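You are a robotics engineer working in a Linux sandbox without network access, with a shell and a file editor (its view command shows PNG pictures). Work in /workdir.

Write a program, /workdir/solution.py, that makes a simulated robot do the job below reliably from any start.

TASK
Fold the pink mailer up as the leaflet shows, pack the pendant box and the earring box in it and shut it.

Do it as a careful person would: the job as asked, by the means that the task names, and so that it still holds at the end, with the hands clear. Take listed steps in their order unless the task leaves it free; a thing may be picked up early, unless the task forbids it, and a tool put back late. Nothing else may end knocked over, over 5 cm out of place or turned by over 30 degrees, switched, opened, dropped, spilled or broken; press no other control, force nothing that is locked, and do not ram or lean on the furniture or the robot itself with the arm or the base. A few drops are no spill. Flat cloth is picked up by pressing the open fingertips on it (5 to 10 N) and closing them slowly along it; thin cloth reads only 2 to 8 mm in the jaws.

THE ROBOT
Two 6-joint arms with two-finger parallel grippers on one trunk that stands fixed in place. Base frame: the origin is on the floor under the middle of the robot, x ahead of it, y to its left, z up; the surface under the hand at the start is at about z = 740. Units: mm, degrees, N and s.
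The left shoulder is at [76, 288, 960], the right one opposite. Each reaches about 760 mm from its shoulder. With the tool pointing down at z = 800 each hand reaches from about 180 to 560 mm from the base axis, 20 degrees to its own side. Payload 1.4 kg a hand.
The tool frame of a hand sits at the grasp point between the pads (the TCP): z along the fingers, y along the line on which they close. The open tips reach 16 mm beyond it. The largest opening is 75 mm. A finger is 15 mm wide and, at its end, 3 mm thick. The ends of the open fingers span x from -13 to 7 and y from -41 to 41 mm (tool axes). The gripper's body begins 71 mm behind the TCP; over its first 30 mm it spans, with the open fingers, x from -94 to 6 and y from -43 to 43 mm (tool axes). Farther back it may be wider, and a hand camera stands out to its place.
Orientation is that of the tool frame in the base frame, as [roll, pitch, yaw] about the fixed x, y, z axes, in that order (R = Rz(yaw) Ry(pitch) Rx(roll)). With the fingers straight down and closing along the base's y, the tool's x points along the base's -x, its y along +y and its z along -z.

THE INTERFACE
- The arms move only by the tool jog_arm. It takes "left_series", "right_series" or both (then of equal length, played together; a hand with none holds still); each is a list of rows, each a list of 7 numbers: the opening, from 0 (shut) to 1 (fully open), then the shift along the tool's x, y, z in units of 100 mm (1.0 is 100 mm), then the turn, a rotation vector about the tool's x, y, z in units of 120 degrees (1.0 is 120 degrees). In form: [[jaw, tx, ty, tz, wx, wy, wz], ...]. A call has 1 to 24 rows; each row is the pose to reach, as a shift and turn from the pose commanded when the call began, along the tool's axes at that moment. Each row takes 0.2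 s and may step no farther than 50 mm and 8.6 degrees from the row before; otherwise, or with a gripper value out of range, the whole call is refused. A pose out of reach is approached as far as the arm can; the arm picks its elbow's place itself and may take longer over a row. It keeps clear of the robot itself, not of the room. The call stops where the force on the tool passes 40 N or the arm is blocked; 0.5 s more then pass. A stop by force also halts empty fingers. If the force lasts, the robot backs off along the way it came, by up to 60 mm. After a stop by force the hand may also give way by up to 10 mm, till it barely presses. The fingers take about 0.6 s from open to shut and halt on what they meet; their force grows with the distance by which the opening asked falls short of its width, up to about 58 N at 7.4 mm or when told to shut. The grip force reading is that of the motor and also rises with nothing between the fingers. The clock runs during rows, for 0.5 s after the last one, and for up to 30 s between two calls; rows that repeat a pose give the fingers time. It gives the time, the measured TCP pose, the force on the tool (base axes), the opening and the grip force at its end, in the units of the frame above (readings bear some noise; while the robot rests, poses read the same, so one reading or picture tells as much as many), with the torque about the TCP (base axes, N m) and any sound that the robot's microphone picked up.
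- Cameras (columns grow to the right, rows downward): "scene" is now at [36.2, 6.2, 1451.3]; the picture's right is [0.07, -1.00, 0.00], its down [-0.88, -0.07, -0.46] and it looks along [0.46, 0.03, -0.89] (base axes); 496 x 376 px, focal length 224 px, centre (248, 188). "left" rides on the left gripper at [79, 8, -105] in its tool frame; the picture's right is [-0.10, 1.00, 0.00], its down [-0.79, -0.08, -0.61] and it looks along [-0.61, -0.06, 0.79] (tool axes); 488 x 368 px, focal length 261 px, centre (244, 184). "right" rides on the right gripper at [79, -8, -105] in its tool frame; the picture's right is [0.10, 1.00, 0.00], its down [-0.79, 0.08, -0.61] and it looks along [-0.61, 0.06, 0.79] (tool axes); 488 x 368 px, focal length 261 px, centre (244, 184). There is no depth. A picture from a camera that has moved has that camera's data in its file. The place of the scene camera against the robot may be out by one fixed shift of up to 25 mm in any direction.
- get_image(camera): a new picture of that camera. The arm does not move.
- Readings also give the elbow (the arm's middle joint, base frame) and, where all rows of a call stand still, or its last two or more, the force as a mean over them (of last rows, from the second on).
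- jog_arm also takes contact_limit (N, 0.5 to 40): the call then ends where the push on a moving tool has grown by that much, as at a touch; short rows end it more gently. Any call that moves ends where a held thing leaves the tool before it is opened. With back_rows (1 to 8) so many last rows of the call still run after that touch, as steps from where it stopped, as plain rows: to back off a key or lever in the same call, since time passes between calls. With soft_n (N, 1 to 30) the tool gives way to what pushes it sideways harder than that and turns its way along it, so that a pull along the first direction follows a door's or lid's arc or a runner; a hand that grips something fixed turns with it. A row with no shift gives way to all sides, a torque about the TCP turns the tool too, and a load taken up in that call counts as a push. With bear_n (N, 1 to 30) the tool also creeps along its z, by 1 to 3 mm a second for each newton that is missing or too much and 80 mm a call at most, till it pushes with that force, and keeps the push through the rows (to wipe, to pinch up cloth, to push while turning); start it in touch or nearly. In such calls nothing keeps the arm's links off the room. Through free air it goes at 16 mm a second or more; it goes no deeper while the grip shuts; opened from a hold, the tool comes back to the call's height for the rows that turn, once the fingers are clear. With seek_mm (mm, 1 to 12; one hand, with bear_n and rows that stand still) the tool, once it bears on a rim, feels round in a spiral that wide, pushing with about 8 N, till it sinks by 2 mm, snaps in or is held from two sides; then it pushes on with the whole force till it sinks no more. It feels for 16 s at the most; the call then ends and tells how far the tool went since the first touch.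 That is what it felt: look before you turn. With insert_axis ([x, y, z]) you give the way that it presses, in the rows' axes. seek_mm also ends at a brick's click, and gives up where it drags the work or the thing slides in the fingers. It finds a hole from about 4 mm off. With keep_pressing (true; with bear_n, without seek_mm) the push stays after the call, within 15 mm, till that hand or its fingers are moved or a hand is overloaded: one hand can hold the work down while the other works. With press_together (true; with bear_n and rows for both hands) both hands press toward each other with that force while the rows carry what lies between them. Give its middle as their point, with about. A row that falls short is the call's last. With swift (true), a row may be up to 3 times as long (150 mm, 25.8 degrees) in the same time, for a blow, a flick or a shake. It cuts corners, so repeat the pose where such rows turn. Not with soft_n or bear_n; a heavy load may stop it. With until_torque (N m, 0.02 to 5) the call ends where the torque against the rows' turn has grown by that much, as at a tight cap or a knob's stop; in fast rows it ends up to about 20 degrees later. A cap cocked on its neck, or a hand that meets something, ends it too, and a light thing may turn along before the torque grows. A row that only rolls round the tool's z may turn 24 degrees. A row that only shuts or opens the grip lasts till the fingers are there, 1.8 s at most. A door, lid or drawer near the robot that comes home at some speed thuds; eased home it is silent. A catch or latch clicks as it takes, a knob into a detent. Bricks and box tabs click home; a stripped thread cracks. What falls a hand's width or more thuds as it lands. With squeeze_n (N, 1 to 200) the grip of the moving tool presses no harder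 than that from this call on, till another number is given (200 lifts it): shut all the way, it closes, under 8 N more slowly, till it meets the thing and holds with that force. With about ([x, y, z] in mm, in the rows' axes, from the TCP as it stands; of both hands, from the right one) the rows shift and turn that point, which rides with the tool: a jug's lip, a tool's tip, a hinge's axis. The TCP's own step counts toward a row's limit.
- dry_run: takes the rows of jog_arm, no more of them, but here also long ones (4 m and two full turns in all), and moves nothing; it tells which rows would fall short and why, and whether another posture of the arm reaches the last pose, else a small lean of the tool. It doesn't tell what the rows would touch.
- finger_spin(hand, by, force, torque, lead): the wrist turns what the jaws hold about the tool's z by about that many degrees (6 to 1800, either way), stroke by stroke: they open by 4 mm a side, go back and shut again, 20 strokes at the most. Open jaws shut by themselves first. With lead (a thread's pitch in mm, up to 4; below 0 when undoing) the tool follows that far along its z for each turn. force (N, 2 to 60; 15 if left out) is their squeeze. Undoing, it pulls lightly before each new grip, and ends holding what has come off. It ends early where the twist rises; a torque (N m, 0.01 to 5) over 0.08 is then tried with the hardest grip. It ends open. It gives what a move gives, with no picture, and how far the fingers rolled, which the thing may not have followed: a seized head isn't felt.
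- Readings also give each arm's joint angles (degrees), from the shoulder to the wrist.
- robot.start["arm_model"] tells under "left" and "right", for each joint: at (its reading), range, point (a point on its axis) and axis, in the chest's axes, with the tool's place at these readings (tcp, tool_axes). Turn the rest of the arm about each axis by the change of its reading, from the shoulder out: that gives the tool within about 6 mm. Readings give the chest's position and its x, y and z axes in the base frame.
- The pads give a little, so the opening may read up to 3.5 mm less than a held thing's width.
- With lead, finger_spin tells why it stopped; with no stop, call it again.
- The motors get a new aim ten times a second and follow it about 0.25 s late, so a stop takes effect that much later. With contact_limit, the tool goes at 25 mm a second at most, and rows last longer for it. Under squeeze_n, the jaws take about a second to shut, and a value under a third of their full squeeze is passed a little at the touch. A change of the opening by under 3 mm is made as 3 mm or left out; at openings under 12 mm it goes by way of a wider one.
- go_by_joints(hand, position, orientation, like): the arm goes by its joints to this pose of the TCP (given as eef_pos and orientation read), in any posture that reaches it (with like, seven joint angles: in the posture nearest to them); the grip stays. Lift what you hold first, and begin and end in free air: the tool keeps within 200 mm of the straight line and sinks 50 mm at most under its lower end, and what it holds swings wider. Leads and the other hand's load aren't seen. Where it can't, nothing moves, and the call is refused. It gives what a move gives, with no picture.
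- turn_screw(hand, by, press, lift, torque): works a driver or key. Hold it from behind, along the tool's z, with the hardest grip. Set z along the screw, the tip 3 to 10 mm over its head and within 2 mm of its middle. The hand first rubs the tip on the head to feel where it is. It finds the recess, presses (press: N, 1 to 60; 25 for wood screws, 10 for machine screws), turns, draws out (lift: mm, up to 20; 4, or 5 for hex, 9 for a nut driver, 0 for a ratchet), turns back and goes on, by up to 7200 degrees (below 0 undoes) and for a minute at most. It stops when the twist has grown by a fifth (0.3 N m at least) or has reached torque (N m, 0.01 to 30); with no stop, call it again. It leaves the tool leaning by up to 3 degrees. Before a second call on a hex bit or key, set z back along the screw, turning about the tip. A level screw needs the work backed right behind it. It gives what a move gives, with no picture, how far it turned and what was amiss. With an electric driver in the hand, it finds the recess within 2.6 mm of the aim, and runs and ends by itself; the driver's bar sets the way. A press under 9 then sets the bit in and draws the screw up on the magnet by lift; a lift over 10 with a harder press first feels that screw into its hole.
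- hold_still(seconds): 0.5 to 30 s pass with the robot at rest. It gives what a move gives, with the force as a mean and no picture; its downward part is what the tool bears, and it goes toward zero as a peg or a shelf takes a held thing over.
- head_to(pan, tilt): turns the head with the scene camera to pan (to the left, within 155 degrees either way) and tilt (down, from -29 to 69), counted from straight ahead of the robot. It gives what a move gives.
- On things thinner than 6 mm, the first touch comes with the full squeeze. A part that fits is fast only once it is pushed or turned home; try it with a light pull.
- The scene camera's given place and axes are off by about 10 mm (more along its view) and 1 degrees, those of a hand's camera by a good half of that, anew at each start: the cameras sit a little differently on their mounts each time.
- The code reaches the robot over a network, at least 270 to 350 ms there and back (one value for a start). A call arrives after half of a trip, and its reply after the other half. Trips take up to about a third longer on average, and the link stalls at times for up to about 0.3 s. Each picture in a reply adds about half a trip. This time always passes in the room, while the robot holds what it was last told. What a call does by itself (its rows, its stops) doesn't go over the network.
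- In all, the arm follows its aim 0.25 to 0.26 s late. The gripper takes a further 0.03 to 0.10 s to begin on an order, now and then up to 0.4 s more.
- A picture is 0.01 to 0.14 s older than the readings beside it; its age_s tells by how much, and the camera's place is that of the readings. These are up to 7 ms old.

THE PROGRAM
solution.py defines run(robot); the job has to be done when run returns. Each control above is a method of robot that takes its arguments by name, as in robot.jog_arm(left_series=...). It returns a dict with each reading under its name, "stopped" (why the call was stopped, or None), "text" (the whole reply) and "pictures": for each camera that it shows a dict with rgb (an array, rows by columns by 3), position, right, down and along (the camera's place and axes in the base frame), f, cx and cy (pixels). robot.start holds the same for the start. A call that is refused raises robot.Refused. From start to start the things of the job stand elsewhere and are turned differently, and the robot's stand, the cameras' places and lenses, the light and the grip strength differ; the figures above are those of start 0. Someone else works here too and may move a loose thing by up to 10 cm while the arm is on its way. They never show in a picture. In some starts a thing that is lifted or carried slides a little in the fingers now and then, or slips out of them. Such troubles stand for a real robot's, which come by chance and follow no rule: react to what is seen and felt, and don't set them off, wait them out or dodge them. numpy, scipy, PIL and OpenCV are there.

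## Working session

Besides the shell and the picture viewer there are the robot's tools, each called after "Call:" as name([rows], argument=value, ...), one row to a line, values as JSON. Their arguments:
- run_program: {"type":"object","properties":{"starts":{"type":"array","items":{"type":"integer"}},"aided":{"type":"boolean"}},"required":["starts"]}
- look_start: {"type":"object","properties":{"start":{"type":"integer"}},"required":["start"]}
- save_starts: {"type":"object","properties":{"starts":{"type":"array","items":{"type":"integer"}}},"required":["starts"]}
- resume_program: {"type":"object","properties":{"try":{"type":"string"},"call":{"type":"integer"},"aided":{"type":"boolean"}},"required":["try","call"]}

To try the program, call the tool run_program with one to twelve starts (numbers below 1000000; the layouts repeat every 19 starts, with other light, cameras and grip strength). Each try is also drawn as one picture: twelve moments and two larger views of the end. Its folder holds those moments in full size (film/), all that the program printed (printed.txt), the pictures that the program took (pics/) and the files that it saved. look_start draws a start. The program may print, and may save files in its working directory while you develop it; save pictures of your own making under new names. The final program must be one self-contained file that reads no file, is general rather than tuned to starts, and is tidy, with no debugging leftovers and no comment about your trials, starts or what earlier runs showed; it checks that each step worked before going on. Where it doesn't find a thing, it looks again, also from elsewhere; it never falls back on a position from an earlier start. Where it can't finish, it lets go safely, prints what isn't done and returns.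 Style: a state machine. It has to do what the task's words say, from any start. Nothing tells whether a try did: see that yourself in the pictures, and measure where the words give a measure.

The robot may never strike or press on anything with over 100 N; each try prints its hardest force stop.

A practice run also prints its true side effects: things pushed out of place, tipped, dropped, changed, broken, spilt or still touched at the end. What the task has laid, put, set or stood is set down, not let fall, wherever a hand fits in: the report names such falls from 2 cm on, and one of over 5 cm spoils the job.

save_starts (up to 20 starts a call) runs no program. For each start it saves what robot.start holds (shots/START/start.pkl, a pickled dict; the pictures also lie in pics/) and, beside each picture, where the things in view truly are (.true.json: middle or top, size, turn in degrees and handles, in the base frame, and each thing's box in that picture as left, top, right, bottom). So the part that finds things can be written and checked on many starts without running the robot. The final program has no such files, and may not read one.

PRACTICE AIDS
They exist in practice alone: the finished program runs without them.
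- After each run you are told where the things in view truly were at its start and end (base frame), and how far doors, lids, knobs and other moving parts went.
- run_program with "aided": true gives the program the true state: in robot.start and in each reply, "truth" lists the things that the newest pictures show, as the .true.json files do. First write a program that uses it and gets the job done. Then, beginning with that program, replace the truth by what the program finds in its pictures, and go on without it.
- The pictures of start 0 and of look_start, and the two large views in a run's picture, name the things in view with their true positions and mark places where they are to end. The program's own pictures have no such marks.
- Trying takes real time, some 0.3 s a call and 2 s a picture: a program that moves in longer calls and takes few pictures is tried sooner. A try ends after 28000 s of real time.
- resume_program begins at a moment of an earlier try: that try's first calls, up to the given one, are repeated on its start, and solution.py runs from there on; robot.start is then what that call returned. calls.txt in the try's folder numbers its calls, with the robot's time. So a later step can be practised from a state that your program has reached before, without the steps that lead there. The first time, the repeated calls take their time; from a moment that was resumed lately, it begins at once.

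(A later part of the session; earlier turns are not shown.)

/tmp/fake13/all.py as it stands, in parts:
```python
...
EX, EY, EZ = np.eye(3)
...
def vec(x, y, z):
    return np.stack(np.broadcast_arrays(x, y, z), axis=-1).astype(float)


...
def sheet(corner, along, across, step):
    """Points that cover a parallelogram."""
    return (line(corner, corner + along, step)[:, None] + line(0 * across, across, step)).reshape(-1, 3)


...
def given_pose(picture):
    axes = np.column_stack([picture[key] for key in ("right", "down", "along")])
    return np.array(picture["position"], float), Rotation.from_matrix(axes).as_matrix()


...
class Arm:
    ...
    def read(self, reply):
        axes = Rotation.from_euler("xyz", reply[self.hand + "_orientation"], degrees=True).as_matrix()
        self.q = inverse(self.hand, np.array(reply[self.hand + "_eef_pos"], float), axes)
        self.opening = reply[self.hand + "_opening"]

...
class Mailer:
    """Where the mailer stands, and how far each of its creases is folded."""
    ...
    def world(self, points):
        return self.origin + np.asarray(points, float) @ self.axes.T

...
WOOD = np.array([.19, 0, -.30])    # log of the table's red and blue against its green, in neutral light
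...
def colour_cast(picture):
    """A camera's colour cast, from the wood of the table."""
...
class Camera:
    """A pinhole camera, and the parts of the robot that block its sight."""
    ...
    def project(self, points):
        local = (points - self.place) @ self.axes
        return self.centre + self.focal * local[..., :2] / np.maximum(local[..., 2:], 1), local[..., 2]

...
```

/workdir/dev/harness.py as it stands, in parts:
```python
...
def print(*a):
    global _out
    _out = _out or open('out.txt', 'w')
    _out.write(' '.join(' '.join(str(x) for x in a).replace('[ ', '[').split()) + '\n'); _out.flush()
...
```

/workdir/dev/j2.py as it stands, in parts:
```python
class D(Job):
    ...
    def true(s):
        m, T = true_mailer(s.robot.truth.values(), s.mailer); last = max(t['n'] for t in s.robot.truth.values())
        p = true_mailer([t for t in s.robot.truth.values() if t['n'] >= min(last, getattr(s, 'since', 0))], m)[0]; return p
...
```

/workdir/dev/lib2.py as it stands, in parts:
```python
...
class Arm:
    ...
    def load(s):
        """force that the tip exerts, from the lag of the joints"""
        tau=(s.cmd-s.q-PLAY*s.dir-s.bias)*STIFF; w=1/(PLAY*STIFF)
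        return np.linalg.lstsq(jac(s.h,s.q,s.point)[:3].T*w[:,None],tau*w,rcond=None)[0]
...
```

```bash
cd /workdir; ls runs/127_start22/pics | head -8; cat src/d_sight.py
```

```text
000_left.json
000_left.png
000_right.json
000_right.png
000_scene.json
000_scene.png
005_scene.json
005_scene.png
# ---------------------------------------------------------------- pictures

WOOD = np.array([.19, 0, -.30])    # log of the table's red and blue against its green, in neutral light
NAMES = list(PANELS)
MAP_CORNER = np.array([-120, -225])


def panel_map():
    """A raster of the flat blank, a cell a millimetre, that holds each panel's number."""
    cells = np.full((450, 405), -1, np.int16)
    for k, panel in enumerate(PANELS.values()):
        cv2.fillPoly(cells, [np.round((panel.outline - MAP_CORNER) * 8).astype(np.int32)], k, shift=3)
    return cells


def rim_samples():
    """Points along every panel's rim: panel number, place, outward normal, and whether the card is cut there."""
    samples = []
    for k, (name, panel) in enumerate(PANELS.items()):
        hinges = [p for n, p in PANELS.items() if p.parent == name or n == name != "base"]
        for a, b in zip(vec(*panel.outline.T, 0), np.roll(vec(*panel.outline.T, 0), -1, 0)):
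            ends, normal = line(a, b, 4), np.cross(b - a, EZ) / norm(b - a)
            samples += [(k, p, normal, all(abs((p - h.hinge) @ h.outward) > .1 for h in hinges))
                        for p in (ends[1:] + ends[:-1]) / 2]
    return map(np.array, zip(*samples))


def riders(name):
    """The panels that move when a crease folds."""
    return [name] + [rider for child in PANELS if PANELS[child].parent == name for rider in riders(child)]


PANEL_MAP = panel_map()
RIM_PANEL, RIM_POINT, RIM_NORMAL, RIM_CUT = rim_samples()
RIDES = {name: np.isin(NAMES, riders(name)) for name in PANELS}


def hits(poses, eye, targets):
    """For each panel and target, the share of the way from the eye at which the line of sight meets it (or inf)."""
    axes, shifts = poses
    start, ways = np.einsum("pi,pij->pj", eye - shifts, axes)[:, None], (targets - eye) @ axes
    share = (CARD / 2 - start[..., 2]) / np.where(ways[..., 2] == 0, 1e-9, ways[..., 2])
    cell = np.clip(start[..., :2] + share[..., None] * ways[..., :2] - MAP_CORNER + .5, 0, [404, 449]).astype(int)
    met = (PANEL_MAP[cell[..., 1], cell[..., 0]] == np.arange(len(axes))[:, None]) & (share > 0)
    return np.where(met, share, np.inf)


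def disc(size):
    return cv2.getStructuringElement(cv2.MORPH_ELLIPSE, (size, size))


def colour_cast(picture):
    """A camera's colour cast, from the wood of the table."""
    soft = cv2.GaussianBlur(picture["rgb"].astype(np.float32), (0, 0), 1.5) + 2
    tint, cast = np.log(soft / soft[..., 1:2]) - WOOD, np.zeros(3)
    for within in (.2, .12):
        wood = (np.abs(tint - cast).max(2) < within) & (soft[..., 0] > 70)
        cast = np.median(tint[wood], axis=0) if wood.mean() > .03 else cast
    return cast


class Camera:
    """A pinhole camera, and the parts of the robot that block its sight."""

    def __init__(self, picture, place, axes, blockers=()):
        self.size, self.focal = np.array(picture["rgb"].shape[1::-1]), picture["f"]
        self.centre = np.array([picture["cx"], picture["cy"]]) - .5
        self.place, self.axes = place, axes
        self.robot = self.blocked = self.hulls(blockers)

    def hulls(self, parts):
        """A mask of the hulls of these sets of balls."""
        mask = np.zeros(self.size[::-1], np.uint8)
        for part in parts:
            pixels, depth = self.project(part[:, :3])
            radius = self.focal * part[:, 3] / np.maximum(depth, 1) + 2
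            ring = pixels[:, None] + radius[:, None, None] * heading(np.arange(0, 360, 45))[:, :2]
            if (depth > 25).sum() > 1:
                cv2.fillConvexPoly(mask, cv2.convexHull(ring[depth > 25].reshape(-1, 2).astype(np.int32)), 1)
        return mask

    def project(self, points):
        local = (points - self.place) @ self.axes
        return self.centre + self.focal * local[..., :2] / np.maximum(local[..., 2:], 1), local[..., 2]

    def sample(self, image, pixels, outside=0):
        pixels = np.float32(pixels)
        flat = pixels.reshape(-1, 1, 2) if pixels.ndim < 3 else pixels
        if not pixels.size:
            return np.zeros(pixels.shape[:-1])
        return cv2.remap(image, flat, None, cv2.INTER_LINEAR, borderValue=outside).reshape(pixels.shape[:-1])

    def edges(self, mailer, panels=RIDES["base"]):
        """The rim points that the camera should see, on the face of each panel that is turned to it."""
        poses, chosen = mailer.poses(), np.flatnonzero(panels[RIM_PANEL])
        axes, shifts = (values[RIM_PANEL[chosen]] for values in poses)
        points = shifts + np.einsum("nij,nj->ni", axes, RIM_POINT[chosen])
        facing = dot(self.place - points, axes[..., 2]) > CARD / 2
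        points = points + CARD * facing[:, None] * axes[..., 2]
        outward = np.einsum("nij,nj->ni", axes, RIM_NORMAL[chosen])
        pixels, depth = self.project(points)
        along = self.project(points + np.cross(outward, axes[..., 2]))[0] - pixels
        across = along[:, ::-1] * [1, -1] / (norm(along)[:, None] + 1e-9)
        breadth = dot(self.project(points + outward)[0] - pixels, across)
        e = Edges(RIM_PANEL[chosen], RIM_CUT[chosen], points, pixels, across * np.sign(breadth)[:, None],
                  depth / self.focal, 4 * norm(along) * depth / self.focal)
        e = e[(depth > 30) & (self.sample(self.blocked, pixels, 1) == 0) & (e.length > .8)]
        beyond = e.points + (e.normals @ self.axes[:, :2].T) * np.maximum(3.5, 1.5 * e.scale)[:, None]
        own, reach = np.arange(len(NAMES))[:, None] == e.panel, norm(e.points - self.place)
        cover, backing = (reach * (np.where(own, np.inf, hits(poses, self.place, p)).min(0) - 1) for p in (e.points, beyond))
        e.free = np.isinf(backing)
        return e[(cover > -2.5) & (e.free | e.cut & (backing > 8))]

    def slopes(self, mailer, e):
        """How far (mm) each edge point moves across the picture with the mailer's pose and folds, and with the camera's."""
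        points, axes = zip((mailer.origin, EZ), *(mailer.hinge(name) for name in CREASES))
        twists = np.r_[np.eye(6)[:2], np.radians(np.c_[np.cross(points, axes), axes])]
        moved = np.array([RIDES[name] for name in ["base"] * 3 + CREASES]).T[e.panel]
        pull = np.c_[e.normals, -dot(e.normals, e.pixels - self.centre) / self.focal] @ self.axes.T
        return (np.c_[pull, np.cross(e.points, pull)] @ twists.T * moved,
                -np.c_[pull, np.radians(np.cross(e.points - self.place, pull))])


@dataclass
class Edges:
    panel: np.ndarray
    cut: np.ndarray
    points: np.ndarray
    pixels: np.ndarray
    normals: np.ndarray      # in the picture, away from the panel
    scale: np.ndarray        # mm per pixel
    length: np.ndarray       # mm across the line of sight that a point stands for
    free: np.ndarray = None  # no other card lies behind it

    @property
    def noise(self):
        return np.hypot(.5 * self.scale, np.where(self.free, .5, 1.5))

    def __getitem__(self, chosen):
        return Edges(*(None if values is None else values[chosen] for values in vars(self).values()))


class View(Camera):
    """A picture sorted by colour. `doubt` is how far its camera may be from its place, in mm and degrees.

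    The balls `leaflet` outline a part of the picture in which pink need not be card.
    """

    def __init__(self, picture, place, axes, blockers, doubt, cast, leaflet=None):
        super().__init__(picture, place, axes, blockers)
        self.leaflet = self.hulls([] if leaflet is None else [leaflet])
        self.given, self.doubt = (place, axes), np.repeat(doubt, 3)
        raw = picture["rgb"].astype(np.float32)
        soft = cv2.GaussianBlur(raw, (0, 0), .9)
        raw, soft = (np.float32(image * np.exp(-cast)) for image in (raw, soft))
        red, _, blue = np.log((soft + 6) / (soft[..., 1:2] + 6)).transpose(2, 0, 1)
        self.bright, self.yellow = soft.max(2), red - blue
        self.purple = (blue > red - .08) & (blue > .28) & (red > .2) & (self.bright > 30)
        self.card = (red + blue > .17) & (red > .17) & (blue > -.22) & ~self.purple & (self.bright > 22)
        self.wood = (self.yellow > .3) & (blue < -.15) & ~self.card & (self.bright > 30)
        self.pale = (self.bright > 65) & ~(self.card | self.wood | self.purple)
        black = cv2.morphologyEx(np.uint8(~(self.card | self.wood | self.pale)), cv2.MORPH_OPEN, disc(7))
        self.blocked = self.robot | cv2.dilate(black, disc(5))
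        self.evidence = np.float32(1.0 * self.card - (self.wood | self.pale)) * (1 - self.blocked)
        self.pink, self.shade = raw @ np.float32([1, -2, 1]), np.log(raw.mean(2) + 15)

    def responses(self, e, offsets):
        """How much the picture looks like the card's edge at these offsets (pixels) across each rim point."""
        strips = e.pixels[:, None] + e.normals[:, None] * offsets[:, None]
        sides = np.roll(e.normals, 1, 1)[:, None] * [1.2, -1.2]
        pink, shade = (sum(self.sample(image, strips + k * sides) for k in (-1, 0, 1)) / 3
                       for image in (self.pink, self.shade))
        fall, step = (-2 * gaussian_filter1d(values, 1.8, axis=1, order=1) for values in (pink, shade))
        inside = self.sample(self.evidence, strips - 2 * e.normals[:, None]) > 0
        outside = self.sample(self.evidence, strips + 2.5 * e.normals[:, None]) < .5
        clear = self.sample(self.blocked, strips + 1.5 * e.normals[:, None], 1) == 0
        fall = fall / (np.maximum(pink.max(1, keepdims=True), 0) + 25)
        return clear * np.where(e.free[:, None], 5 * fall * (inside & outside), np.hypot(4 * fall, 9 * step))

    def offsets(self, e, reach):
        """For each rim point, how far off (pixels) the picture's edge lies, and whether one lies within `reach` mm."""
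        within = np.clip(reach / e.scale, 1.6, 45)[:, None]
        steps = spread(0, np.ceil(within.max(initial=1)) + 2, .5)
        strength = self.responses(e, steps)
        before, peak, after = strength[:, :-2], strength[:, 1:-1], strength[:, 2:]
        merit = np.minimum(peak, .7 + .3 * peak) * (1 - .6 * np.abs(steps[1:-1]) / within)
        merit *= (peak > .35) & (peak >= before) & (peak > after) & (np.abs(steps[1:-1]) <= within)
        best = np.arange(len(merit)), merit.argmax(1)
        bend = np.minimum(before[best] - 2 * peak[best] + after[best], -1e-6)
        return steps[1:-1][best[1]] + .25 * np.clip((before[best] - after[best]) / bend, -1, 1), merit[best] > 0

    def silhouette(self, mailer):
        mask, (axes, shifts) = np.zeros(self.size[::-1], np.uint8), mailer.poses()
        for k, panel in enumerate(PANELS.values()):
            pixels, depth = self.project(shifts[k] + panel.rim @ axes[k].T)
            if (depth > 15).sum() > 2:
                cv2.fillPoly(mask, [np.int32(4 * pixels[depth > 15])], 1, shift=2)
        return mask

    def scale_at(self, point):
        return norm(point - self.place) / self.focal

    def merit(self, mailer, name):
        """How well the picture bears out this state of a crease, in mm of matching edge."""
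        e = self.edges(mailer, RIDES[name])
        found = np.minimum(self.responses(e, np.arange(-4, 4.1, .5))[:, 5:-5].max(1), 1)
        area = cv2.sumElems(self.evidence * self.silhouette(mailer))[0] * self.scale_at(mailer.origin) ** 2
        return np.sum((found - .45) * e.length) + area / 12

    def mismatch(self, mailer):
        """Masks of the model's card where the picture shows wood, of pink card that the model lacks, and of the model."""
        mask, scale = self.silhouette(mailer), self.scale_at(mailer.origin)
        rim = disc(int(3 / scale) * 2 + 3)
        wrong = (cv2.erode(mask, rim) > 0) & (self.evidence < 0) & self.wood & (self.bright > 55)
        wrong = cv2.morphologyEx(np.uint8(wrong), cv2.MORPH_OPEN, disc(5)) > 0
        _, blobs = cv2.connectedComponents(np.uint8((self.evidence > 0) & ((self.leaflet == 0) | (mask > 0))))
        missed = np.isin(blobs, np.unique(blobs[mask > 0])) & (blobs > 0) & (cv2.dilate(mask, rim) == 0)
        return wrong, missed, mask > 0

    def misfit(self, mailer):
        """The share of the mailer's picture that the model gets wrong, and that picture's area in mm²."""
        wrong, missed, mask = self.mismatch(mailer)
        seen = np.sum(mask & (self.evidence != 0)) + missed.sum()
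        return (wrong.sum() + missed.sum()) / (seen + 1), seen * self.scale_at(mailer.origin) ** 2

    def hunt(self, cues, pose, reach, swing, step=9.0):
        """The best score and pose (x, y, yaw) of a thing, for cues of (points on it, image that scores them)."""
        size, scale = max(norm(points[:, :2]).max() for points, _ in cues), self.scale_at(vec(*pose[:2], TABLE))
        for step in (step, step / 3, step / 9):
            blurred = [(points, cv2.GaussianBlur(image, (0, 0), max(1, max(3, step / 2) / scale))) for points, image in cues]
            places = vec(*np.meshgrid(spread(pose[0], reach, step), spread(pose[1], reach, step)), TABLE).reshape(-1, 1, 3)
            twist, tried = np.degrees(1.5 * step / size), []
            for yaw in spread(pose[2], swing, twist):
                scores = sum(self.sample(image, self.project(places + points @ turn(yaw * EZ).T)[0]).mean(1)
                             for points, image in blurred)
                tried.append((scores.max(), *places[scores.argmax(), 0, :2], yaw))
            (score, *pose), reach, swing = max(tried), 1.3 * step, 1.3 * twist
        return score, *pose


# ---------------------------------------------------------------- fitting the mailer to pictures

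def sweep(mailer, views, ranges):
    """The mailer with these creases at the angles, within their ranges, that the views bear out best.

    A side wall's top rolls with its inner wall.
    """
    grids = []
    for name, (low, high) in ranges.items():
        pace = np.clip(170 / norm(mailer.outline(riders(name))[:, :3] - mailer.hinge(name)[0]).max(), 1.5, 3)
        grids.append(np.arange(low, high + pace / 2, pace * (2 * len(ranges) - 1) / (1 + name.endswith("inner wall"))))

    def state(angles):
        folds = dict(zip(ranges, angles))
        return mailer.folded({**folds, **{PANELS[name].parent: folds[name] for name in folds if name.endswith("inner wall")}})

    def merit(angles):
        first = next(iter(ranges))
        change = np.abs(np.subtract(angles, [mailer.folds[name] for name in ranges])).sum()
        return sum(view.merit(state(angles), PANELS[first].parent if "inner" in first else first) for view in views) - .15 * change

    return state(max(itertools.product(*grids), key=merit))


def doubts(doubt):
    return np.array([doubt.get(key, 1e-3) for key in ("place", "place", "yaw", *CREASES)])


def refine(mailer, views, doubt, reaches=(6, 4, 2.5, 2)):
    """Fits the mailer's pose, its folds and the cameras' poses to the edges in the views.

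    `doubt` tells how far "place", "yaw" and each crease may be off. Gives the mailer and the covariance of the fit.
    """
    sigma, count = np.concatenate([doubts(doubt)] + [view.doubt for view in views]), 3 + len(CREASES)
    change = np.zeros(len(sigma))
    for view in views:
        view.place, view.axes = view.given
    for reach in reaches:
        rows, misses, noise = [], [], []
        for k, view in enumerate(views):
            e = view.edges(mailer)
            offsets, found = view.offsets(e, reach)
            e = e[found]
            by_mailer, by_camera = view.slopes(mailer, e)
            rows.append(np.c_[by_mailer, np.kron(np.eye(len(views))[k], by_camera)])
            misses.append(offsets[found] * e.scale)
            noise.append(e.noise)
        rows, misses, noise = map(np.concatenate, (rows, misses, noise))
        step, slack = np.zeros(len(sigma)), np.hypot(noise, reach / 5)
        for loose in (4, 2, 1, 1, 1):
            weights = 1 / (1 + ((misses - rows @ step) / (loose * slack)) ** 2) / (2.5 * slack) ** 2
            covariance = np.linalg.inv(rows.T * weights @ rows + np.diag(sigma ** -2.0))
            step = covariance @ (rows.T * weights @ misses - change / sigma ** 2)
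        change += step
        mailer = Mailer(*(step[:3] + [mailer.x, mailer.y, mailer.yaw]),
                        {name: mailer.folds[name] + fold for name, fold in zip(CREASES, step[3:])})
        for view, twist in zip(views, step[count:].reshape(-1, 6)):
            view.place, view.axes = view.place + twist[:3], turn(twist[3:]) @ view.axes
    return mailer, covariance


def find_mailer(view, mailer, reach, swing):
    """The pose within `reach` mm and `swing` degrees in which the mailer covers the most pink, and that share."""
    points = mailer.local(mailer.outline()[:, :3])
    score, *pose = view.hunt([(points[::len(points) // 300], view.evidence)], (mailer.x, mailer.y, mailer.yaw), reach, swing)
    return Mailer(*pose, mailer.folds), score


# ---------------------------------------------------------------- the other things on the table

LEAFLET_WIDTH, LEAFLET_HEIGHT, LEAFLET_LEAN = 425.0, 303.0, 30.0
SIZES = {"board": (110, 210, 8), "pendant box": (52, 76, 18), "earring box": (48, 48, 18)}


@dataclass
class Block:
    """The board or a box, lying `floor` mm above the table."""
    name: str
    x: float
    y: float
    yaw: float
    floor: float

    @property
    def centre(self):
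        return vec(self.x, self.y, TABLE + self.floor + SIZES[self.name][2] / 2)

    def face(self, margin, step):
        """Points on its top, in its own frame, out to `margin` beyond its sides."""
        width, length, height = np.add(SIZES[self.name], (2 * margin, 2 * margin, 0))
        return sheet(vec(-width / 2, -length / 2, self.floor + height), width * EX, length * EY, step)

    def rim(self, margin):
        points = self.face(margin, SIZES[self.name][0] / 7)
        return points[(np.abs(points[:, :2]) > points[:, :2].max(0) - 1).any(1)]

    def outline(self):
        radius = SIZES[self.name][2] / 2
        return balls(Mailer(self.x, self.y, self.yaw).world(self.face(-.7 * radius, 12)) - radius * EZ, radius)

    def bears(self, point, margin=0):
        return (np.abs(Mailer(self.x, self.y, self.yaw).local(point)[:2]) < np.divide(SIZES[self.name][:2], 2) + margin).all()


def find_block(view, block, reach):
    """The block within `reach` mm of where it is thought to be, and how well it stands out (up to 2)."""
    brown = np.clip((view.yellow - .68) / .12, -1, 1) * view.wood + view.purple + .5 * view.pale - view.card
    colour = {"board": brown, "pendant box": 2 * view.purple - 1, "earring box": 2 * view.pale - 1}[block.name]
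    colour, (width, _, height) = np.float32(colour * (view.robot == 0)), SIZES[block.name]
    cues = [(block.face(-4, width / 6), colour), (block.rim(8), -colour)]
    score, *pose = view.hunt(cues, (block.x, block.y, block.yaw), reach, 90)
    around, eye = block.rim(3), Mailer(*pose).local(view.place)
    facing = ((np.abs(around[:, :2]) > np.divide(SIZES[block.name][:2], 2)) & ((eye - around)[:, :2] * around[:, :2] > 0)).any(1)
    around[facing, 2] -= height
    _, x, y, yaw = view.hunt([(block.rim(-3), colour), (around, -colour)], pose, 12, 8, 6)
    return replace(block, x=x, y=y, yaw=wrap(yaw)), score


def find_leaflet(view, mailer):
    """Balls that outline the leaning leaflet, and how well it stands out (up to about 2)."""
    blank = cv2.dilate(view.silhouette(mailer), disc(7)) > 0
    paper = np.float32(np.where(blank, -1, 1.0 * view.pale + 2.0 * view.card - view.wood) * (view.robot == 0))
    table = np.float32(np.where(blank, 1, 1.0 * view.wood - view.pale) * (view.robot == 0))
    half, up = LEAFLET_WIDTH / 2, LEAFLET_HEIGHT * vec(sin(LEAFLET_LEAN), 0, cos(LEAFLET_LEAN))
    face = sheet(vec(0, 10 - half, 0) + .03 * up, (2 * half - 20) * EY, .6 * up, 30)
    around = np.concatenate([line((-12, -half, 0), (-12, half, 0), 20)]
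                            + [line((-12, s * (half + 15), 0), (50, s * (half + 30), 0), 8) for s in (1, -1)])
    score, *pose = view.hunt([(face, paper), (around, table)], (720, 150, 0), 400, 45, 16)
    return balls(Mailer(*pose).world(sheet(vec(10, -half, 0), 2 * half * EY, up, 25)), 12), score


def find_front_edge(view):
    """How far ahead of the robot the table begins."""
    ahead, across = np.arange(120.0, 460, 2), np.arange(-100.0, 400, 10)
    top = view.sample(np.float32(view.wood | view.card), view.project(vec(*np.meshgrid(ahead, across), TABLE))[0])
    return ahead[np.cumsum(top.mean(0) - .5).argmin()] + 6
```

View /workdir/runs/127_start22/film.png

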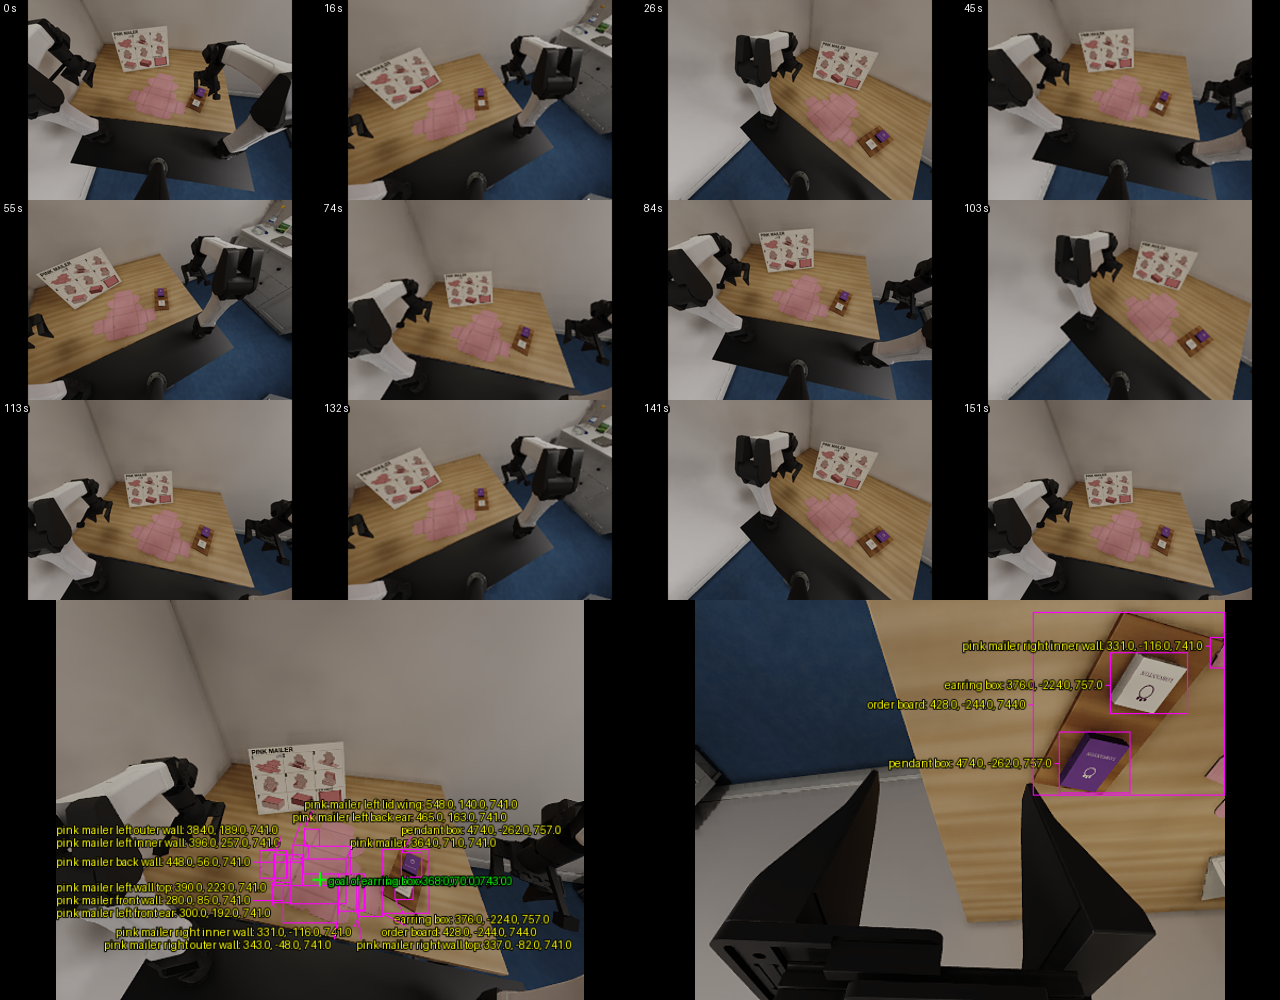

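```bash
cd /workdir; cat src/f_watch.py; cat dev/at.py; ls shots | tr '\n' ' '
```

```text
# ---------------------------------------------------------------- looking

LEANS = [(0, 0)] + list(itertools.product((12, 24, 36, 46, 55, 64), range(0, 360, 20)))
POSES = np.array([tool(camera, *lean) for camera in range(0, 360, 15) for lean in LEANS])
GAZE = vec(-sin(20), 0, cos(20))            # a hand's camera sees best along this way, past the fingertips
EFFORT = np.array([2, 1.5, 1.5, 1, 1, .6])  # how much a degree of each joint counts
HEAD_POSES = [(10, 62), (-25, 58), (40, 58), (10, 45)]
HAND_DOUBT, SCENE_DOUBT = (1, .25), (3, .2)  # of a calibrated camera's place, in mm and degrees
CALIBRATION_VIEWS = 11


def corner(axes, way):
    """The point of the shut fingertips that leads when they move that way."""
    lead = np.clip(np.einsum("...i,...ij->...j", way, axes) / .15, -1, 1)
    return vec(1.75 + 6.25 * lead[..., 0], 2 * lead[..., 1], 0)


class Watch(Motion):
    """Keeps the models of the cameras, the mailer and the other things true to the pictures."""

    def __init__(self, robot):
        super().__init__(robot)
        self.casts, self.blocks, self.front_edge = {}, {}, None
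        self.scene_error = np.zeros(3), np.eye(3)
        self.fixed = set()  # creases that are locked at a right angle

    def blockers(self, camera, q=None):
        """The parts of the robot that may block a camera's sight; of its own arm, the hand at the readings q."""
        parts = [part for arm in self.arms.values() if arm.hand != camera for part in arm.blockers(arm.q, arm.opening)]
        return parts + (self.arms[camera].blockers(q, self.arms[camera].opening)[:3] if camera in SIDE else [])

    def view(self, camera, doubt=None):
        picture = self.robot.get_image(camera=camera)["pictures"][camera]
        if camera not in self.casts:
            self.casts[camera] = colour_cast(picture)
        if camera in SIDE:
            q = self.arms[camera].q
            pose, blockers, doubt = self.arms[camera].camera(q), self.blockers(camera, q), doubt or HAND_DOUBT
        else:
            (place, axes), (shift, twist) = given_pose(picture), self.scene_error
            pose, blockers, doubt = (place + shift, axes @ twist), self.blockers(camera), doubt or SCENE_DOUBT
        return View(picture, *pose, blockers, doubt, self.casts[camera], self.things.get("leaflet"))

    def viewpoints(self, hand, target, distances, poses):
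        """Postures in free air in which the hand's camera faces a point from one of these distances."""
        arm = self.arms[hand]
        postures = np.concatenate([arm.posture(target - poses @ (arm.mount[0] + distance * GAZE - TIP), poses)
                                   for distance in distances])
        postures = postures[joint_margin(postures) > 10]
        if len(postures):
            room = np.minimum(self.room(hand, postures, arm.jaw, self.obstacles(hand)[::2]),
                              self.apart(hand, postures, arm.jaw) - 40)
            postures = postures[room > np.clip(np.sort(room)[-40:][0], 25, 45)]
        if not len(postures):
            raise Crowded(f"the {hand} hand finds no place to look from")
        return postures

    def camera_at(self, hand, q):
        return Camera(self.robot.start["pictures"][hand], *self.arms[hand].camera(q), self.blockers(hand, q))

    # -- the table

    def survey(self):
        """Finds the flat blank, the leaflet, the board, the boxes and the table's edge with the scene camera."""
        self.mailer = None
        for hand in SIDE:
            self.park(hand)
        for pan, tilt in HEAD_POSES:
            self.robot.head_to(pan=pan, tilt=tilt)
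            view = self.view("scene", (.01, .01))
            mailer, score = find_mailer(view, Mailer(400, 100, 0), 280, 180)
            if score > .6:
                self.mailer, _ = refine(mailer, [view], {"place": 10, "yaw": 3}, (15, 8))
                return self.note_things(view)
        raise Trouble("the mailer is nowhere in sight")

    def note_things(self, view):
        self.front_edge = find_front_edge(view)
        leaflet, score = find_leaflet(view, self.mailer)
        if score > 1:
            self.things["leaflet"] = leaflet
        for name in SIZES:
            block, score = find_block(view, Block(name, 400, -150, 0, 0 if name == "board" else SIZES["board"][2]), 330)
            if score > .7:
                self.note(block)

    def note(self, block):
        self.blocks[block.name], self.things[block.name] = block, block.outline()
        if block.floor == CARD:
            del self.things[block.name]

    # -- the cameras' and arms' errors

    def calibrate(self):
        """Looks at the flat blank from many sides and touches it with either hand, and fits the arms' errors."""
        sightings, touches = ({hand: [] for hand in SIDE} for _ in range(2))
        before = self.view("scene")
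        for hand, arm in self.arms.items():
            self.grip(hand, 0)
            postures = self.viewpoints(hand, self.mailer.world((50, 0, 0)), (210, 300), POSES[::5])
            apart = 1e4 - 1e3 * arm.frame(postures)[1][:, 2, 2] - norm(postures - arm.q)
            while len(sightings[hand]) < CALIBRATION_VIEWS and apart.max() > 0:
                q = postures[apart.argmax()]
                if self.camera_at(hand, q).edges(self.mailer).length.sum() < 750:
                    apart[apart.argmax()] = 0
                    continue
                apart = np.minimum(apart, norm((postures - q) * EFFORT))
                self.swing(hand, q, 0)
                sightings[hand] += self.sight(hand)
                self.fit_errors(sightings, touches)
            if len(sightings[hand]) < CALIBRATION_VIEWS:
                raise Trouble(f"the {hand} hand has too few views of the blank")
            touches[hand] = [self.touch(hand, lean) for lean in (10, 45)]
            self.park(hand)
        view = self.view("scene", (20, 1))
        if self.fit_errors(sightings, touches) > 6 or np.mean(view.evidence * before.evidence < 0) > .01:
            raise Trouble("the views of the blank do not agree")
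        refine(self.mailer, [view], {}, (45, 30, 20, 12, 8, 5, 4, 4))
        (shift, twist), (place, axes) = self.scene_error, view.given
        self.scene_error = shift + view.place - place, twist @ axes.T @ view.axes
        self.note_things(view)

    def sight(self, hand):
        """The readings, the camera's pose against the blank and that pose's weights, if the blank fits the picture."""
        view = self.view(hand, (15, 3))
        _, covariance = refine(self.mailer, [view], {}, (45, 30, 20, 12, 8, 5, 3, 2, 2))
        whiten = np.linalg.inv(np.linalg.cholesky(covariance[-6:, -6:] + np.diag(np.repeat([.5, .12], 3) ** 2)))
        sighting = (self.arms[hand].q, self.mailer.local(view.place), self.mailer.axes.T @ view.axes,
                    whiten @ np.kron(np.eye(2), self.mailer.axes))
        return [sighting] if view.misfit(self.mailer)[0] < .01 else []

    def touch(self, hand, lean):
        """Touches the blank lightly. Gives the readings there, and the point of the tool that touched."""
        leans, places = (10, 25, 35, 45, 55), list(itertools.product((-40, 0, 40), range(-180, 181, 60)))
        aims = [Aim(vec(*place, CARD), axes, point=corner(axes, -EZ)) for place in places
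                for axes in (self.mailer.axes.T @ tool(180, angle, 125 * SIDE[hand]) for angle in leans)]
        postures = np.array([self.posture(hand, aim) for aim in aims])
        room = np.minimum(3 * joint_margin(postures), self.arms[hand].clearance(postures, 0, ROBOT_BODY)[1])
        aim = aims[np.argmax(np.minimum(room, 50) - np.tile(np.abs(np.subtract(leans, lean)), len(places)) / 2)]
        self.travel(hand, aim.moved(30 * EZ))
        self.move(step=5, least=3, **{hand: [aim.moved(3 * EZ), aim.moved(-3 * EZ, force=-2.5 * EZ)]})
        touched = self.arms[hand].strained(), TIP + aim.point
        self.move(**{hand: [aim.moved(35 * EZ)]})
        return touched

    def fit_errors(self, sightings, touches):
        """Fits both arms' errors and the blank's pose to the sightings and touches. Gives the worst miss, in sigmas."""
        pose = np.array([self.mailer.x, self.mailer.y, self.mailer.yaw])

        def misses(x):
            mailer, found = Mailer(*x[:3]), [(x[:3] - pose) / [40, 40, 4], x[3:] / np.tile(ERROR_SIZES, 2)]
            for arm, errors in zip(self.arms.values(), x[3:].reshape(2, -1)):
                if sightings[arm.hand]:
                    q, places, axes, whiten = map(np.array, zip(*sightings[arm.hand]))
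                    place, turns = arm.camera(q, errors)
                    off = np.c_[places - mailer.local(place), rotvec(axes @ turns.transpose(0, 2, 1) @ mailer.axes)]
                    found.append(np.einsum("nij,nj->ni", whiten, off).ravel())
                if touches[arm.hand]:
                    q, points = map(np.array, zip(*touches[arm.hand]))
                    tcp, axes = arm.frame(q, errors)
                    found.append((tcp[:, 2] + dot(axes[:, 2], points) - TABLE - CARD) / .4)
            return np.concatenate(found)

        fit = least_squares(misses, np.r_[pose, *(arm.errors for arm in self.arms.values())], loss="soft_l1", f_scale=2)
        self.mailer = Mailer(*fit.x[:3])
        for arm, errors in zip(self.arms.values(), fit.x[3:].reshape(2, -1)):
            arm.errors = errors
        return np.abs(fit.fun).max()

    # -- the mailer, as it is folded

    def relocate(self):
        """Looks for the mailer anew with the scene camera, if it is not where it is thought to be."""
        view = self.view("scene")
        share, _ = view.misfit(self.mailer)
        if share > .02:
            mailer, _ = refine(find_mailer(view, self.mailer, 140, 45)[0], [view], {"place": 10, "yaw": 3}, (12, 8, 5))
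            if view.misfit(mailer)[0] < min(.7 * share, .04):
                self.mailer = mailer

    def glance(self, hand):
        """Just before a touch, trims the mailer's pose to what the hand's camera sees."""
        view = self.view(hand)
        mailer, _ = refine(self.mailer, [view], {"place": 2.5, "yaw": .8})
        share, area = view.misfit(mailer)
        if share > .015:
            moved, _ = refine(self.mailer, [view], {"place": 7, "yaw": 2.5}, (16, 10, 6, 4, 2.5, 2))
            if view.misfit(moved)[0] < share / 2:
                mailer, (share, area) = moved, view.misfit(moved)
        if share * area > 800 and share > .05 or norm(mailer.origin - self.mailer.origin) > 14:
            raise Trouble("the mailer is not where it was")
        self.mailer = mailer

    def viewpoint(self, hand, creases, known, views):
        """A new posture, near if possible, in which the hand's camera adds most to what is known of the pose and creases."""
        arm, count = self.arms[hand], 3 + len(CREASES)
        panels = [name for crease in creases for name in riders(crease)[:3]] or PANELS
        postures = self.viewpoints(hand, self.mailer.outline(panels)[:, :3].mean(0), (180, 270, 360), POSES[::4])
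        efforts = norm((postures - arm.q) * EFFORT)
        for view in views:
            efforts += 500 * (norm(arm.camera(postures)[0] - view.place) < 90)
        order = efforts.argsort()

        def cost(k):
            camera = self.camera_at(hand, postures[k])
            e = camera.edges(self.mailer)
            rows = np.c_[camera.slopes(self.mailer, e)] / (2.5 * e.noise[:, None])
            weights = rows.T @ rows + block_diag(np.linalg.inv(known), np.diag(np.repeat(HAND_DOUBT, 3) ** -2.0))
            return norm(vagueness(np.linalg.inv(weights)[:count, :count], creases)) + efforts[k] / 250

        return postures[min(order[np.unique(np.int32(np.linspace(0, 1, 70) ** 2 * (len(order) - 1)))], key=cost)]

    def look(self, hand, unsure):
        """Finds the mailer's pose, and each unsure crease's angle within its range, from up to three viewpoints."""
        count, views = 3 + len(CREASES), []
        unsure = {name: unsure[name] for name in CREASES if name in unsure and not name.endswith("top")}
        doubt = {name: 2.5 for name, fold in self.mailer.folds.items()
                 if (abs(fold) > 3 or name == "lid") and name not in self.fixed and not name.endswith("top")}
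        doubt.update(dict.fromkeys(unsure, 8), place=8, yaw=2.5)
        known = np.diag(doubts(doubt) ** 2)

        def fit(*reaches):
            mailer, covariance = refine(self.mailer, views, doubt, reaches)
            vague = [name for name, sigma in zip(CREASES, np.diag(covariance)[3:] ** .5) if sigma > 1.5 and name not in unsure]
            self.mailer = mailer.folded({name: self.mailer.folds[name] for name in vague})
            return covariance[:count, :count]

        while len(views) < 2 * bool(unsure) or len(views) < 3 and vagueness(known, unsure).max() > 1:
            self.swing(hand, self.viewpoint(hand, unsure, known, views), self.arms[hand].jaw)
            views.append(self.view(hand))
            fit(16, 10, 6, 4)
            for name, limits in unsure.items():
                inner = name.replace("outer", "inner")
                if inner != name and inner in unsure:
                    self.mailer = sweep(self.mailer, views, {name: limits, inner: unsure[inner]})
                    limits = self.mailer.folds[name] - 8, min(self.mailer.folds[name] + 8, 91)
                self.mailer = sweep(self.mailer, views, {name: limits})
            known = fit(6, 4, 2.5, 2)
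        if any(share > .04 and share * area > 500 for share, area in (view.misfit(self.mailer) for view in views)):
            raise Trouble("the mailer does not look as expected")


def vagueness(covariance, creases):
    """How unsure the mailer's pose and these creases are, against what will do."""
    sigma = np.diag(covariance) ** .5
    return np.r_[sigma[:3] / [1.6, 1.6, .7], [sigma[3 + CREASES.index(name)] / 1.8 for name in creases]]


"""exec with RUN, MARK set: gives `job` restored on a perfect robot"""
import sys
sys.argv=['x',RUN,str(MARK)]
exec(open('/workdir/dev/fake.py').read().split('try: job.run()')[0])
0 1 10 11 12 13 14 15 16 17 18 2 3 4 5 6 7 8 9 
```

View /workdir/runs/127_start22/pics/005_scene.png

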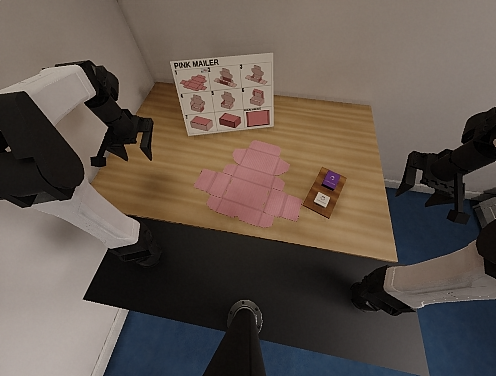

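```bash
cd /workdir; cat > dev/cast.py <<'P'
import glob,sys,json,cv2,numpy as np
exec(''.join(open(f).read() for f in sorted(glob.glob('/workdir/src/[a-d]_*.py'))))
np.set_printoptions(precision=2,suppress=True)
rgb=cv2.imread(sys.argv[1])[...,::-1]
print(colour_cast({'rgb':rgb}))
soft = cv2.GaussianBlur(rgb.astype(np.float32), (0, 0), 1.5) + 2
t=np.log(soft/soft[...,1:2])
for n,(x,y) in dict(wood=(330,130),wood2=(150,180),wall=(380,50),wall2=(50,280),card=(250,190),arm=(95,215),leaf=(240,62),blue=(420,220)).items(): print(n,soft[y,x],t[y,x])
P
python3 dev/cast.py runs/127_start22/pics/005_scene.png
```

```text
[-0.1   0.    0.22]
wood [138.99 106.77  67.47] [ 0.26  0.   -0.46]
wood2 [108.48  80.39  48.02] [ 0.3   0.   -0.52]
wall [134.57 121.39 110.28] [ 0.1  0.  -0.1]
wall2 [166.81 156.75 150.6 ] [ 0.06  0.   -0.04]
card [162.81 108.52 105.43] [ 0.41  0.   -0.03]
arm [154.08 144.12 138.7 ] [ 0.07  0.   -0.04]
leaf [159.27 146.12 130.99] [ 0.09  0.   -0.11]
blue [28.7  37.98 50.72] [-0.28  0.    0.29]
```

Call:
save_starts(starts=[100,101,102,103,104,105,106,107,108,109,110,111,112,113,114,115,116,117,118,119])

```text
shots/100: start.pkl, pics/000_scene.true.json, pics/000_right.true.json, pics/000_left.true.json
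shots/101: start.pkl, pics/000_scene.true.json, pics/000_right.true.json, pics/000_left.true.json
shots/102: start.pkl, pics/000_scene.true.json, pics/000_right.true.json, pics/000_left.true.json
shots/103: start.pkl, pics/000_scene.true.json, pics/000_right.true.json, pics/000_left.true.json
shots/104: start.pkl, pics/000_scene.true.json, pics/000_right.true.json, pics/000_left.true.json
shots/105: start.pkl, pics/000_scene.true.json, pics/000_right.true.json, pics/000_left.true.json
shots/106: start.pkl, pics/000_scene.true.json, pics/000_right.true.json, pics/000_left.true.json
shots/107: start.pkl, pics/000_scene.true.json, pics/000_right.true.json, pics/000_left.true.json
shots/108: start.pkl, pics/000_scene.true.json, pics/000_right.true.json, pics/000_left.true.json
shots/109: start.pkl, pics/000_scene.true.json, pics/000_right.true.json, pics/000_left.true.json
shots/110: start.pkl, pics/000_scene.true.json, pics/000_right.true.json, pics/000_left.true.json
shots/111: start.pkl, pics/000_scene.true.json, pics/000_right.true.json, pics/000_left.true.json
shots/112: start.pkl, pics/000_scene.true.json, pics/000_right.true.json, pics/000_left.true.json
shots/113: start.pkl, pics/000_scene.true.json, pics/000_right.true.json, pics/000_left.true.json
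shots/114: start.pkl, pics/000_scene.true.json, pics/000_right.true.json, pics/000_left.true.json
shots/115: start.pkl, pics/000_scene.true.json, pics/000_right.true.json, pics/000_left.true.json
shots/116: start.pkl, pics/000_scene.true.json, pics/000_right.true.json, pics/000_left.true.json
shots/117: start.pkl, pics/000_scene.true.json, pics/000_right.true.json, pics/000_left.true.json
shots/118: start.pkl, pics/000_scene.true.json, pics/000_right.true.json, pics/000_left.true.json
shots/119: start.pkl, pics/000_scene.true.json, pics/000_right.true.json, pics/000_left.true.json
```

```bash
cd /workdir; cat > dev/cast.py <<'P'
import glob,sys,json,cv2,pickle,numpy as np
exec(''.join(open(f).read() for f in sorted(glob.glob('/workdir/src/[a-d]_*.py'))))
np.set_printoptions(precision=2,suppress=True,linewidth=200)
R=[]
for d in sorted(glob.glob('/workdir/shots/*'),key=lambda d:int(d.split('/')[-1])):
    st=pickle.load(open(d+'/start.pkl','rb'))
    tr=json.load(open(d+'/pics/000_scene.true.json')); tr=tr if isinstance(tr,list) else tr.get('things',tr)
    t=[x for x in tr if x['name']=='pink mailer']
    if not t: continue
    m=Mailer(*t[0]['centre'][:2],t[0]['yaw']+90)
    for cam,p in st['pictures'].items():
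        c=Camera(p,*given_pose(p))
        soft = cv2.GaussianBlur(p['rgb'].astype(np.float32), (0, 0), 1.5) + 2
        T=np.log(soft/soft[...,1:2])
        def med(pts):
            px,dp=c.project(pts); ok=(px>0).all(1)&(px<c.size-1).all(1)&(dp>30); px=px[ok].astype(int); s=soft[px[:,1],px[:,0]]; k=s[:,0]>60
            return (np.median(T[px[k,1],px[k,0]],0)[[0,2]] if k.sum()>40 else np.full(2,np.nan)), np.median(s[k,0]) if k.sum() else 0
        card,cb=med(m.world(sheet(vec(-90,-60,0),330*EX,120*EY,5)))
        wood,wb=med(m.world(np.r_[sheet(vec(150,160,0),100*EX,60*EY,5),sheet(vec(150,-220,0),100*EX,60*EY,5)]))
        est=colour_cast(p)[[0,2]]+WOOD[[0,2]]
        R.append((cam=='scene',*wood,*card,*est,wb))
        if np.abs(est-wood).max()>.07: print(d[15:],cam,'wood',wood,'card',card,'diff',card-wood,'est',est,'br',round(wb),round(cb))
R=np.array(R)
for k in (1,0):
    r=R[R[:,0]==k]; print('n',len(r))
    for n,v in dict(wood=r[:,1:3],card=r[:,3:5],diff=r[:,3:5]-r[:,1:3],br=r[:,7:]).items(): print(n,np.nanpercentile(v,[0,10,50,90,100],axis=0).T.tolist().__repr__() and np.nanpercentile(v,[0,10,50,90,100],axis=0).T.ravel())
P
python3 dev/cast.py
```

```text
5 scene wood [ 0.14 -0.2 ] card [0.26 0.06] diff [0.12 0.26] est [ 0.17 -0.28] br 130 168
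105 scene wood [ 0.21 -0.42] card [ 0.33 -0.05] diff [0.12 0.37] est [ 0.08 -0.12] br 169 189
107 scene wood [ 0.18 -0.28] card [ 0.35 -0.01] diff [0.17 0.27] est [ 0.16 -0.2 ] br 191 175
108 right wood [ 0.25 -0.24] card [0.2  0.09] diff [-0.05  0.33] est [ 0.09 -0.19] br 109 154
112 right wood [ 0.34 -0.37] card [0.42 0.01] diff [0.08 0.38] est [ 0.24 -0.36] br 143 147
115 scene wood [ 0.15 -0.05] card [0.26 0.05] diff [0.11 0.1 ] est [ 0.16 -0.23] br 164 202
115 right wood [ 0.37 -0.04] card [nan nan] diff [nan nan] est [ 0.14 -0.17] br 101 0
118 scene wood [ 0.2  -0.34] card [ 0.26 -0.03] diff [0.06 0.31] est [ 0.07 -0.09] br 165 185
n 39
wood [ 0.09  0.11  0.17  0.21  0.26 -0.44 -0.36 -0.28 -0.2  -0.05]
card [ 0.18  0.25  0.32  0.39  0.52 -0.05 -0.02  0.05  0.1   0.11]
diff [0.06 0.09 0.15 0.2  0.29 0.1  0.28 0.32 0.39 0.44]
br [107.7  130.73 155.83 182.02 193.87]
n 78
wood [ 0.03  0.12  0.16  0.22  0.37 -0.4  -0.37 -0.28 -0.21 -0.04]
card [ 0.16  0.24  0.29  0.4   0.53 -0.04 -0.01  0.04  0.09  0.2 ]
diff [-0.05  0.08  0.13  0.18  0.24  0.25  0.28  0.32  0.38  0.41]
br [  0.   116.54 153.01 180.81 197.31]
```

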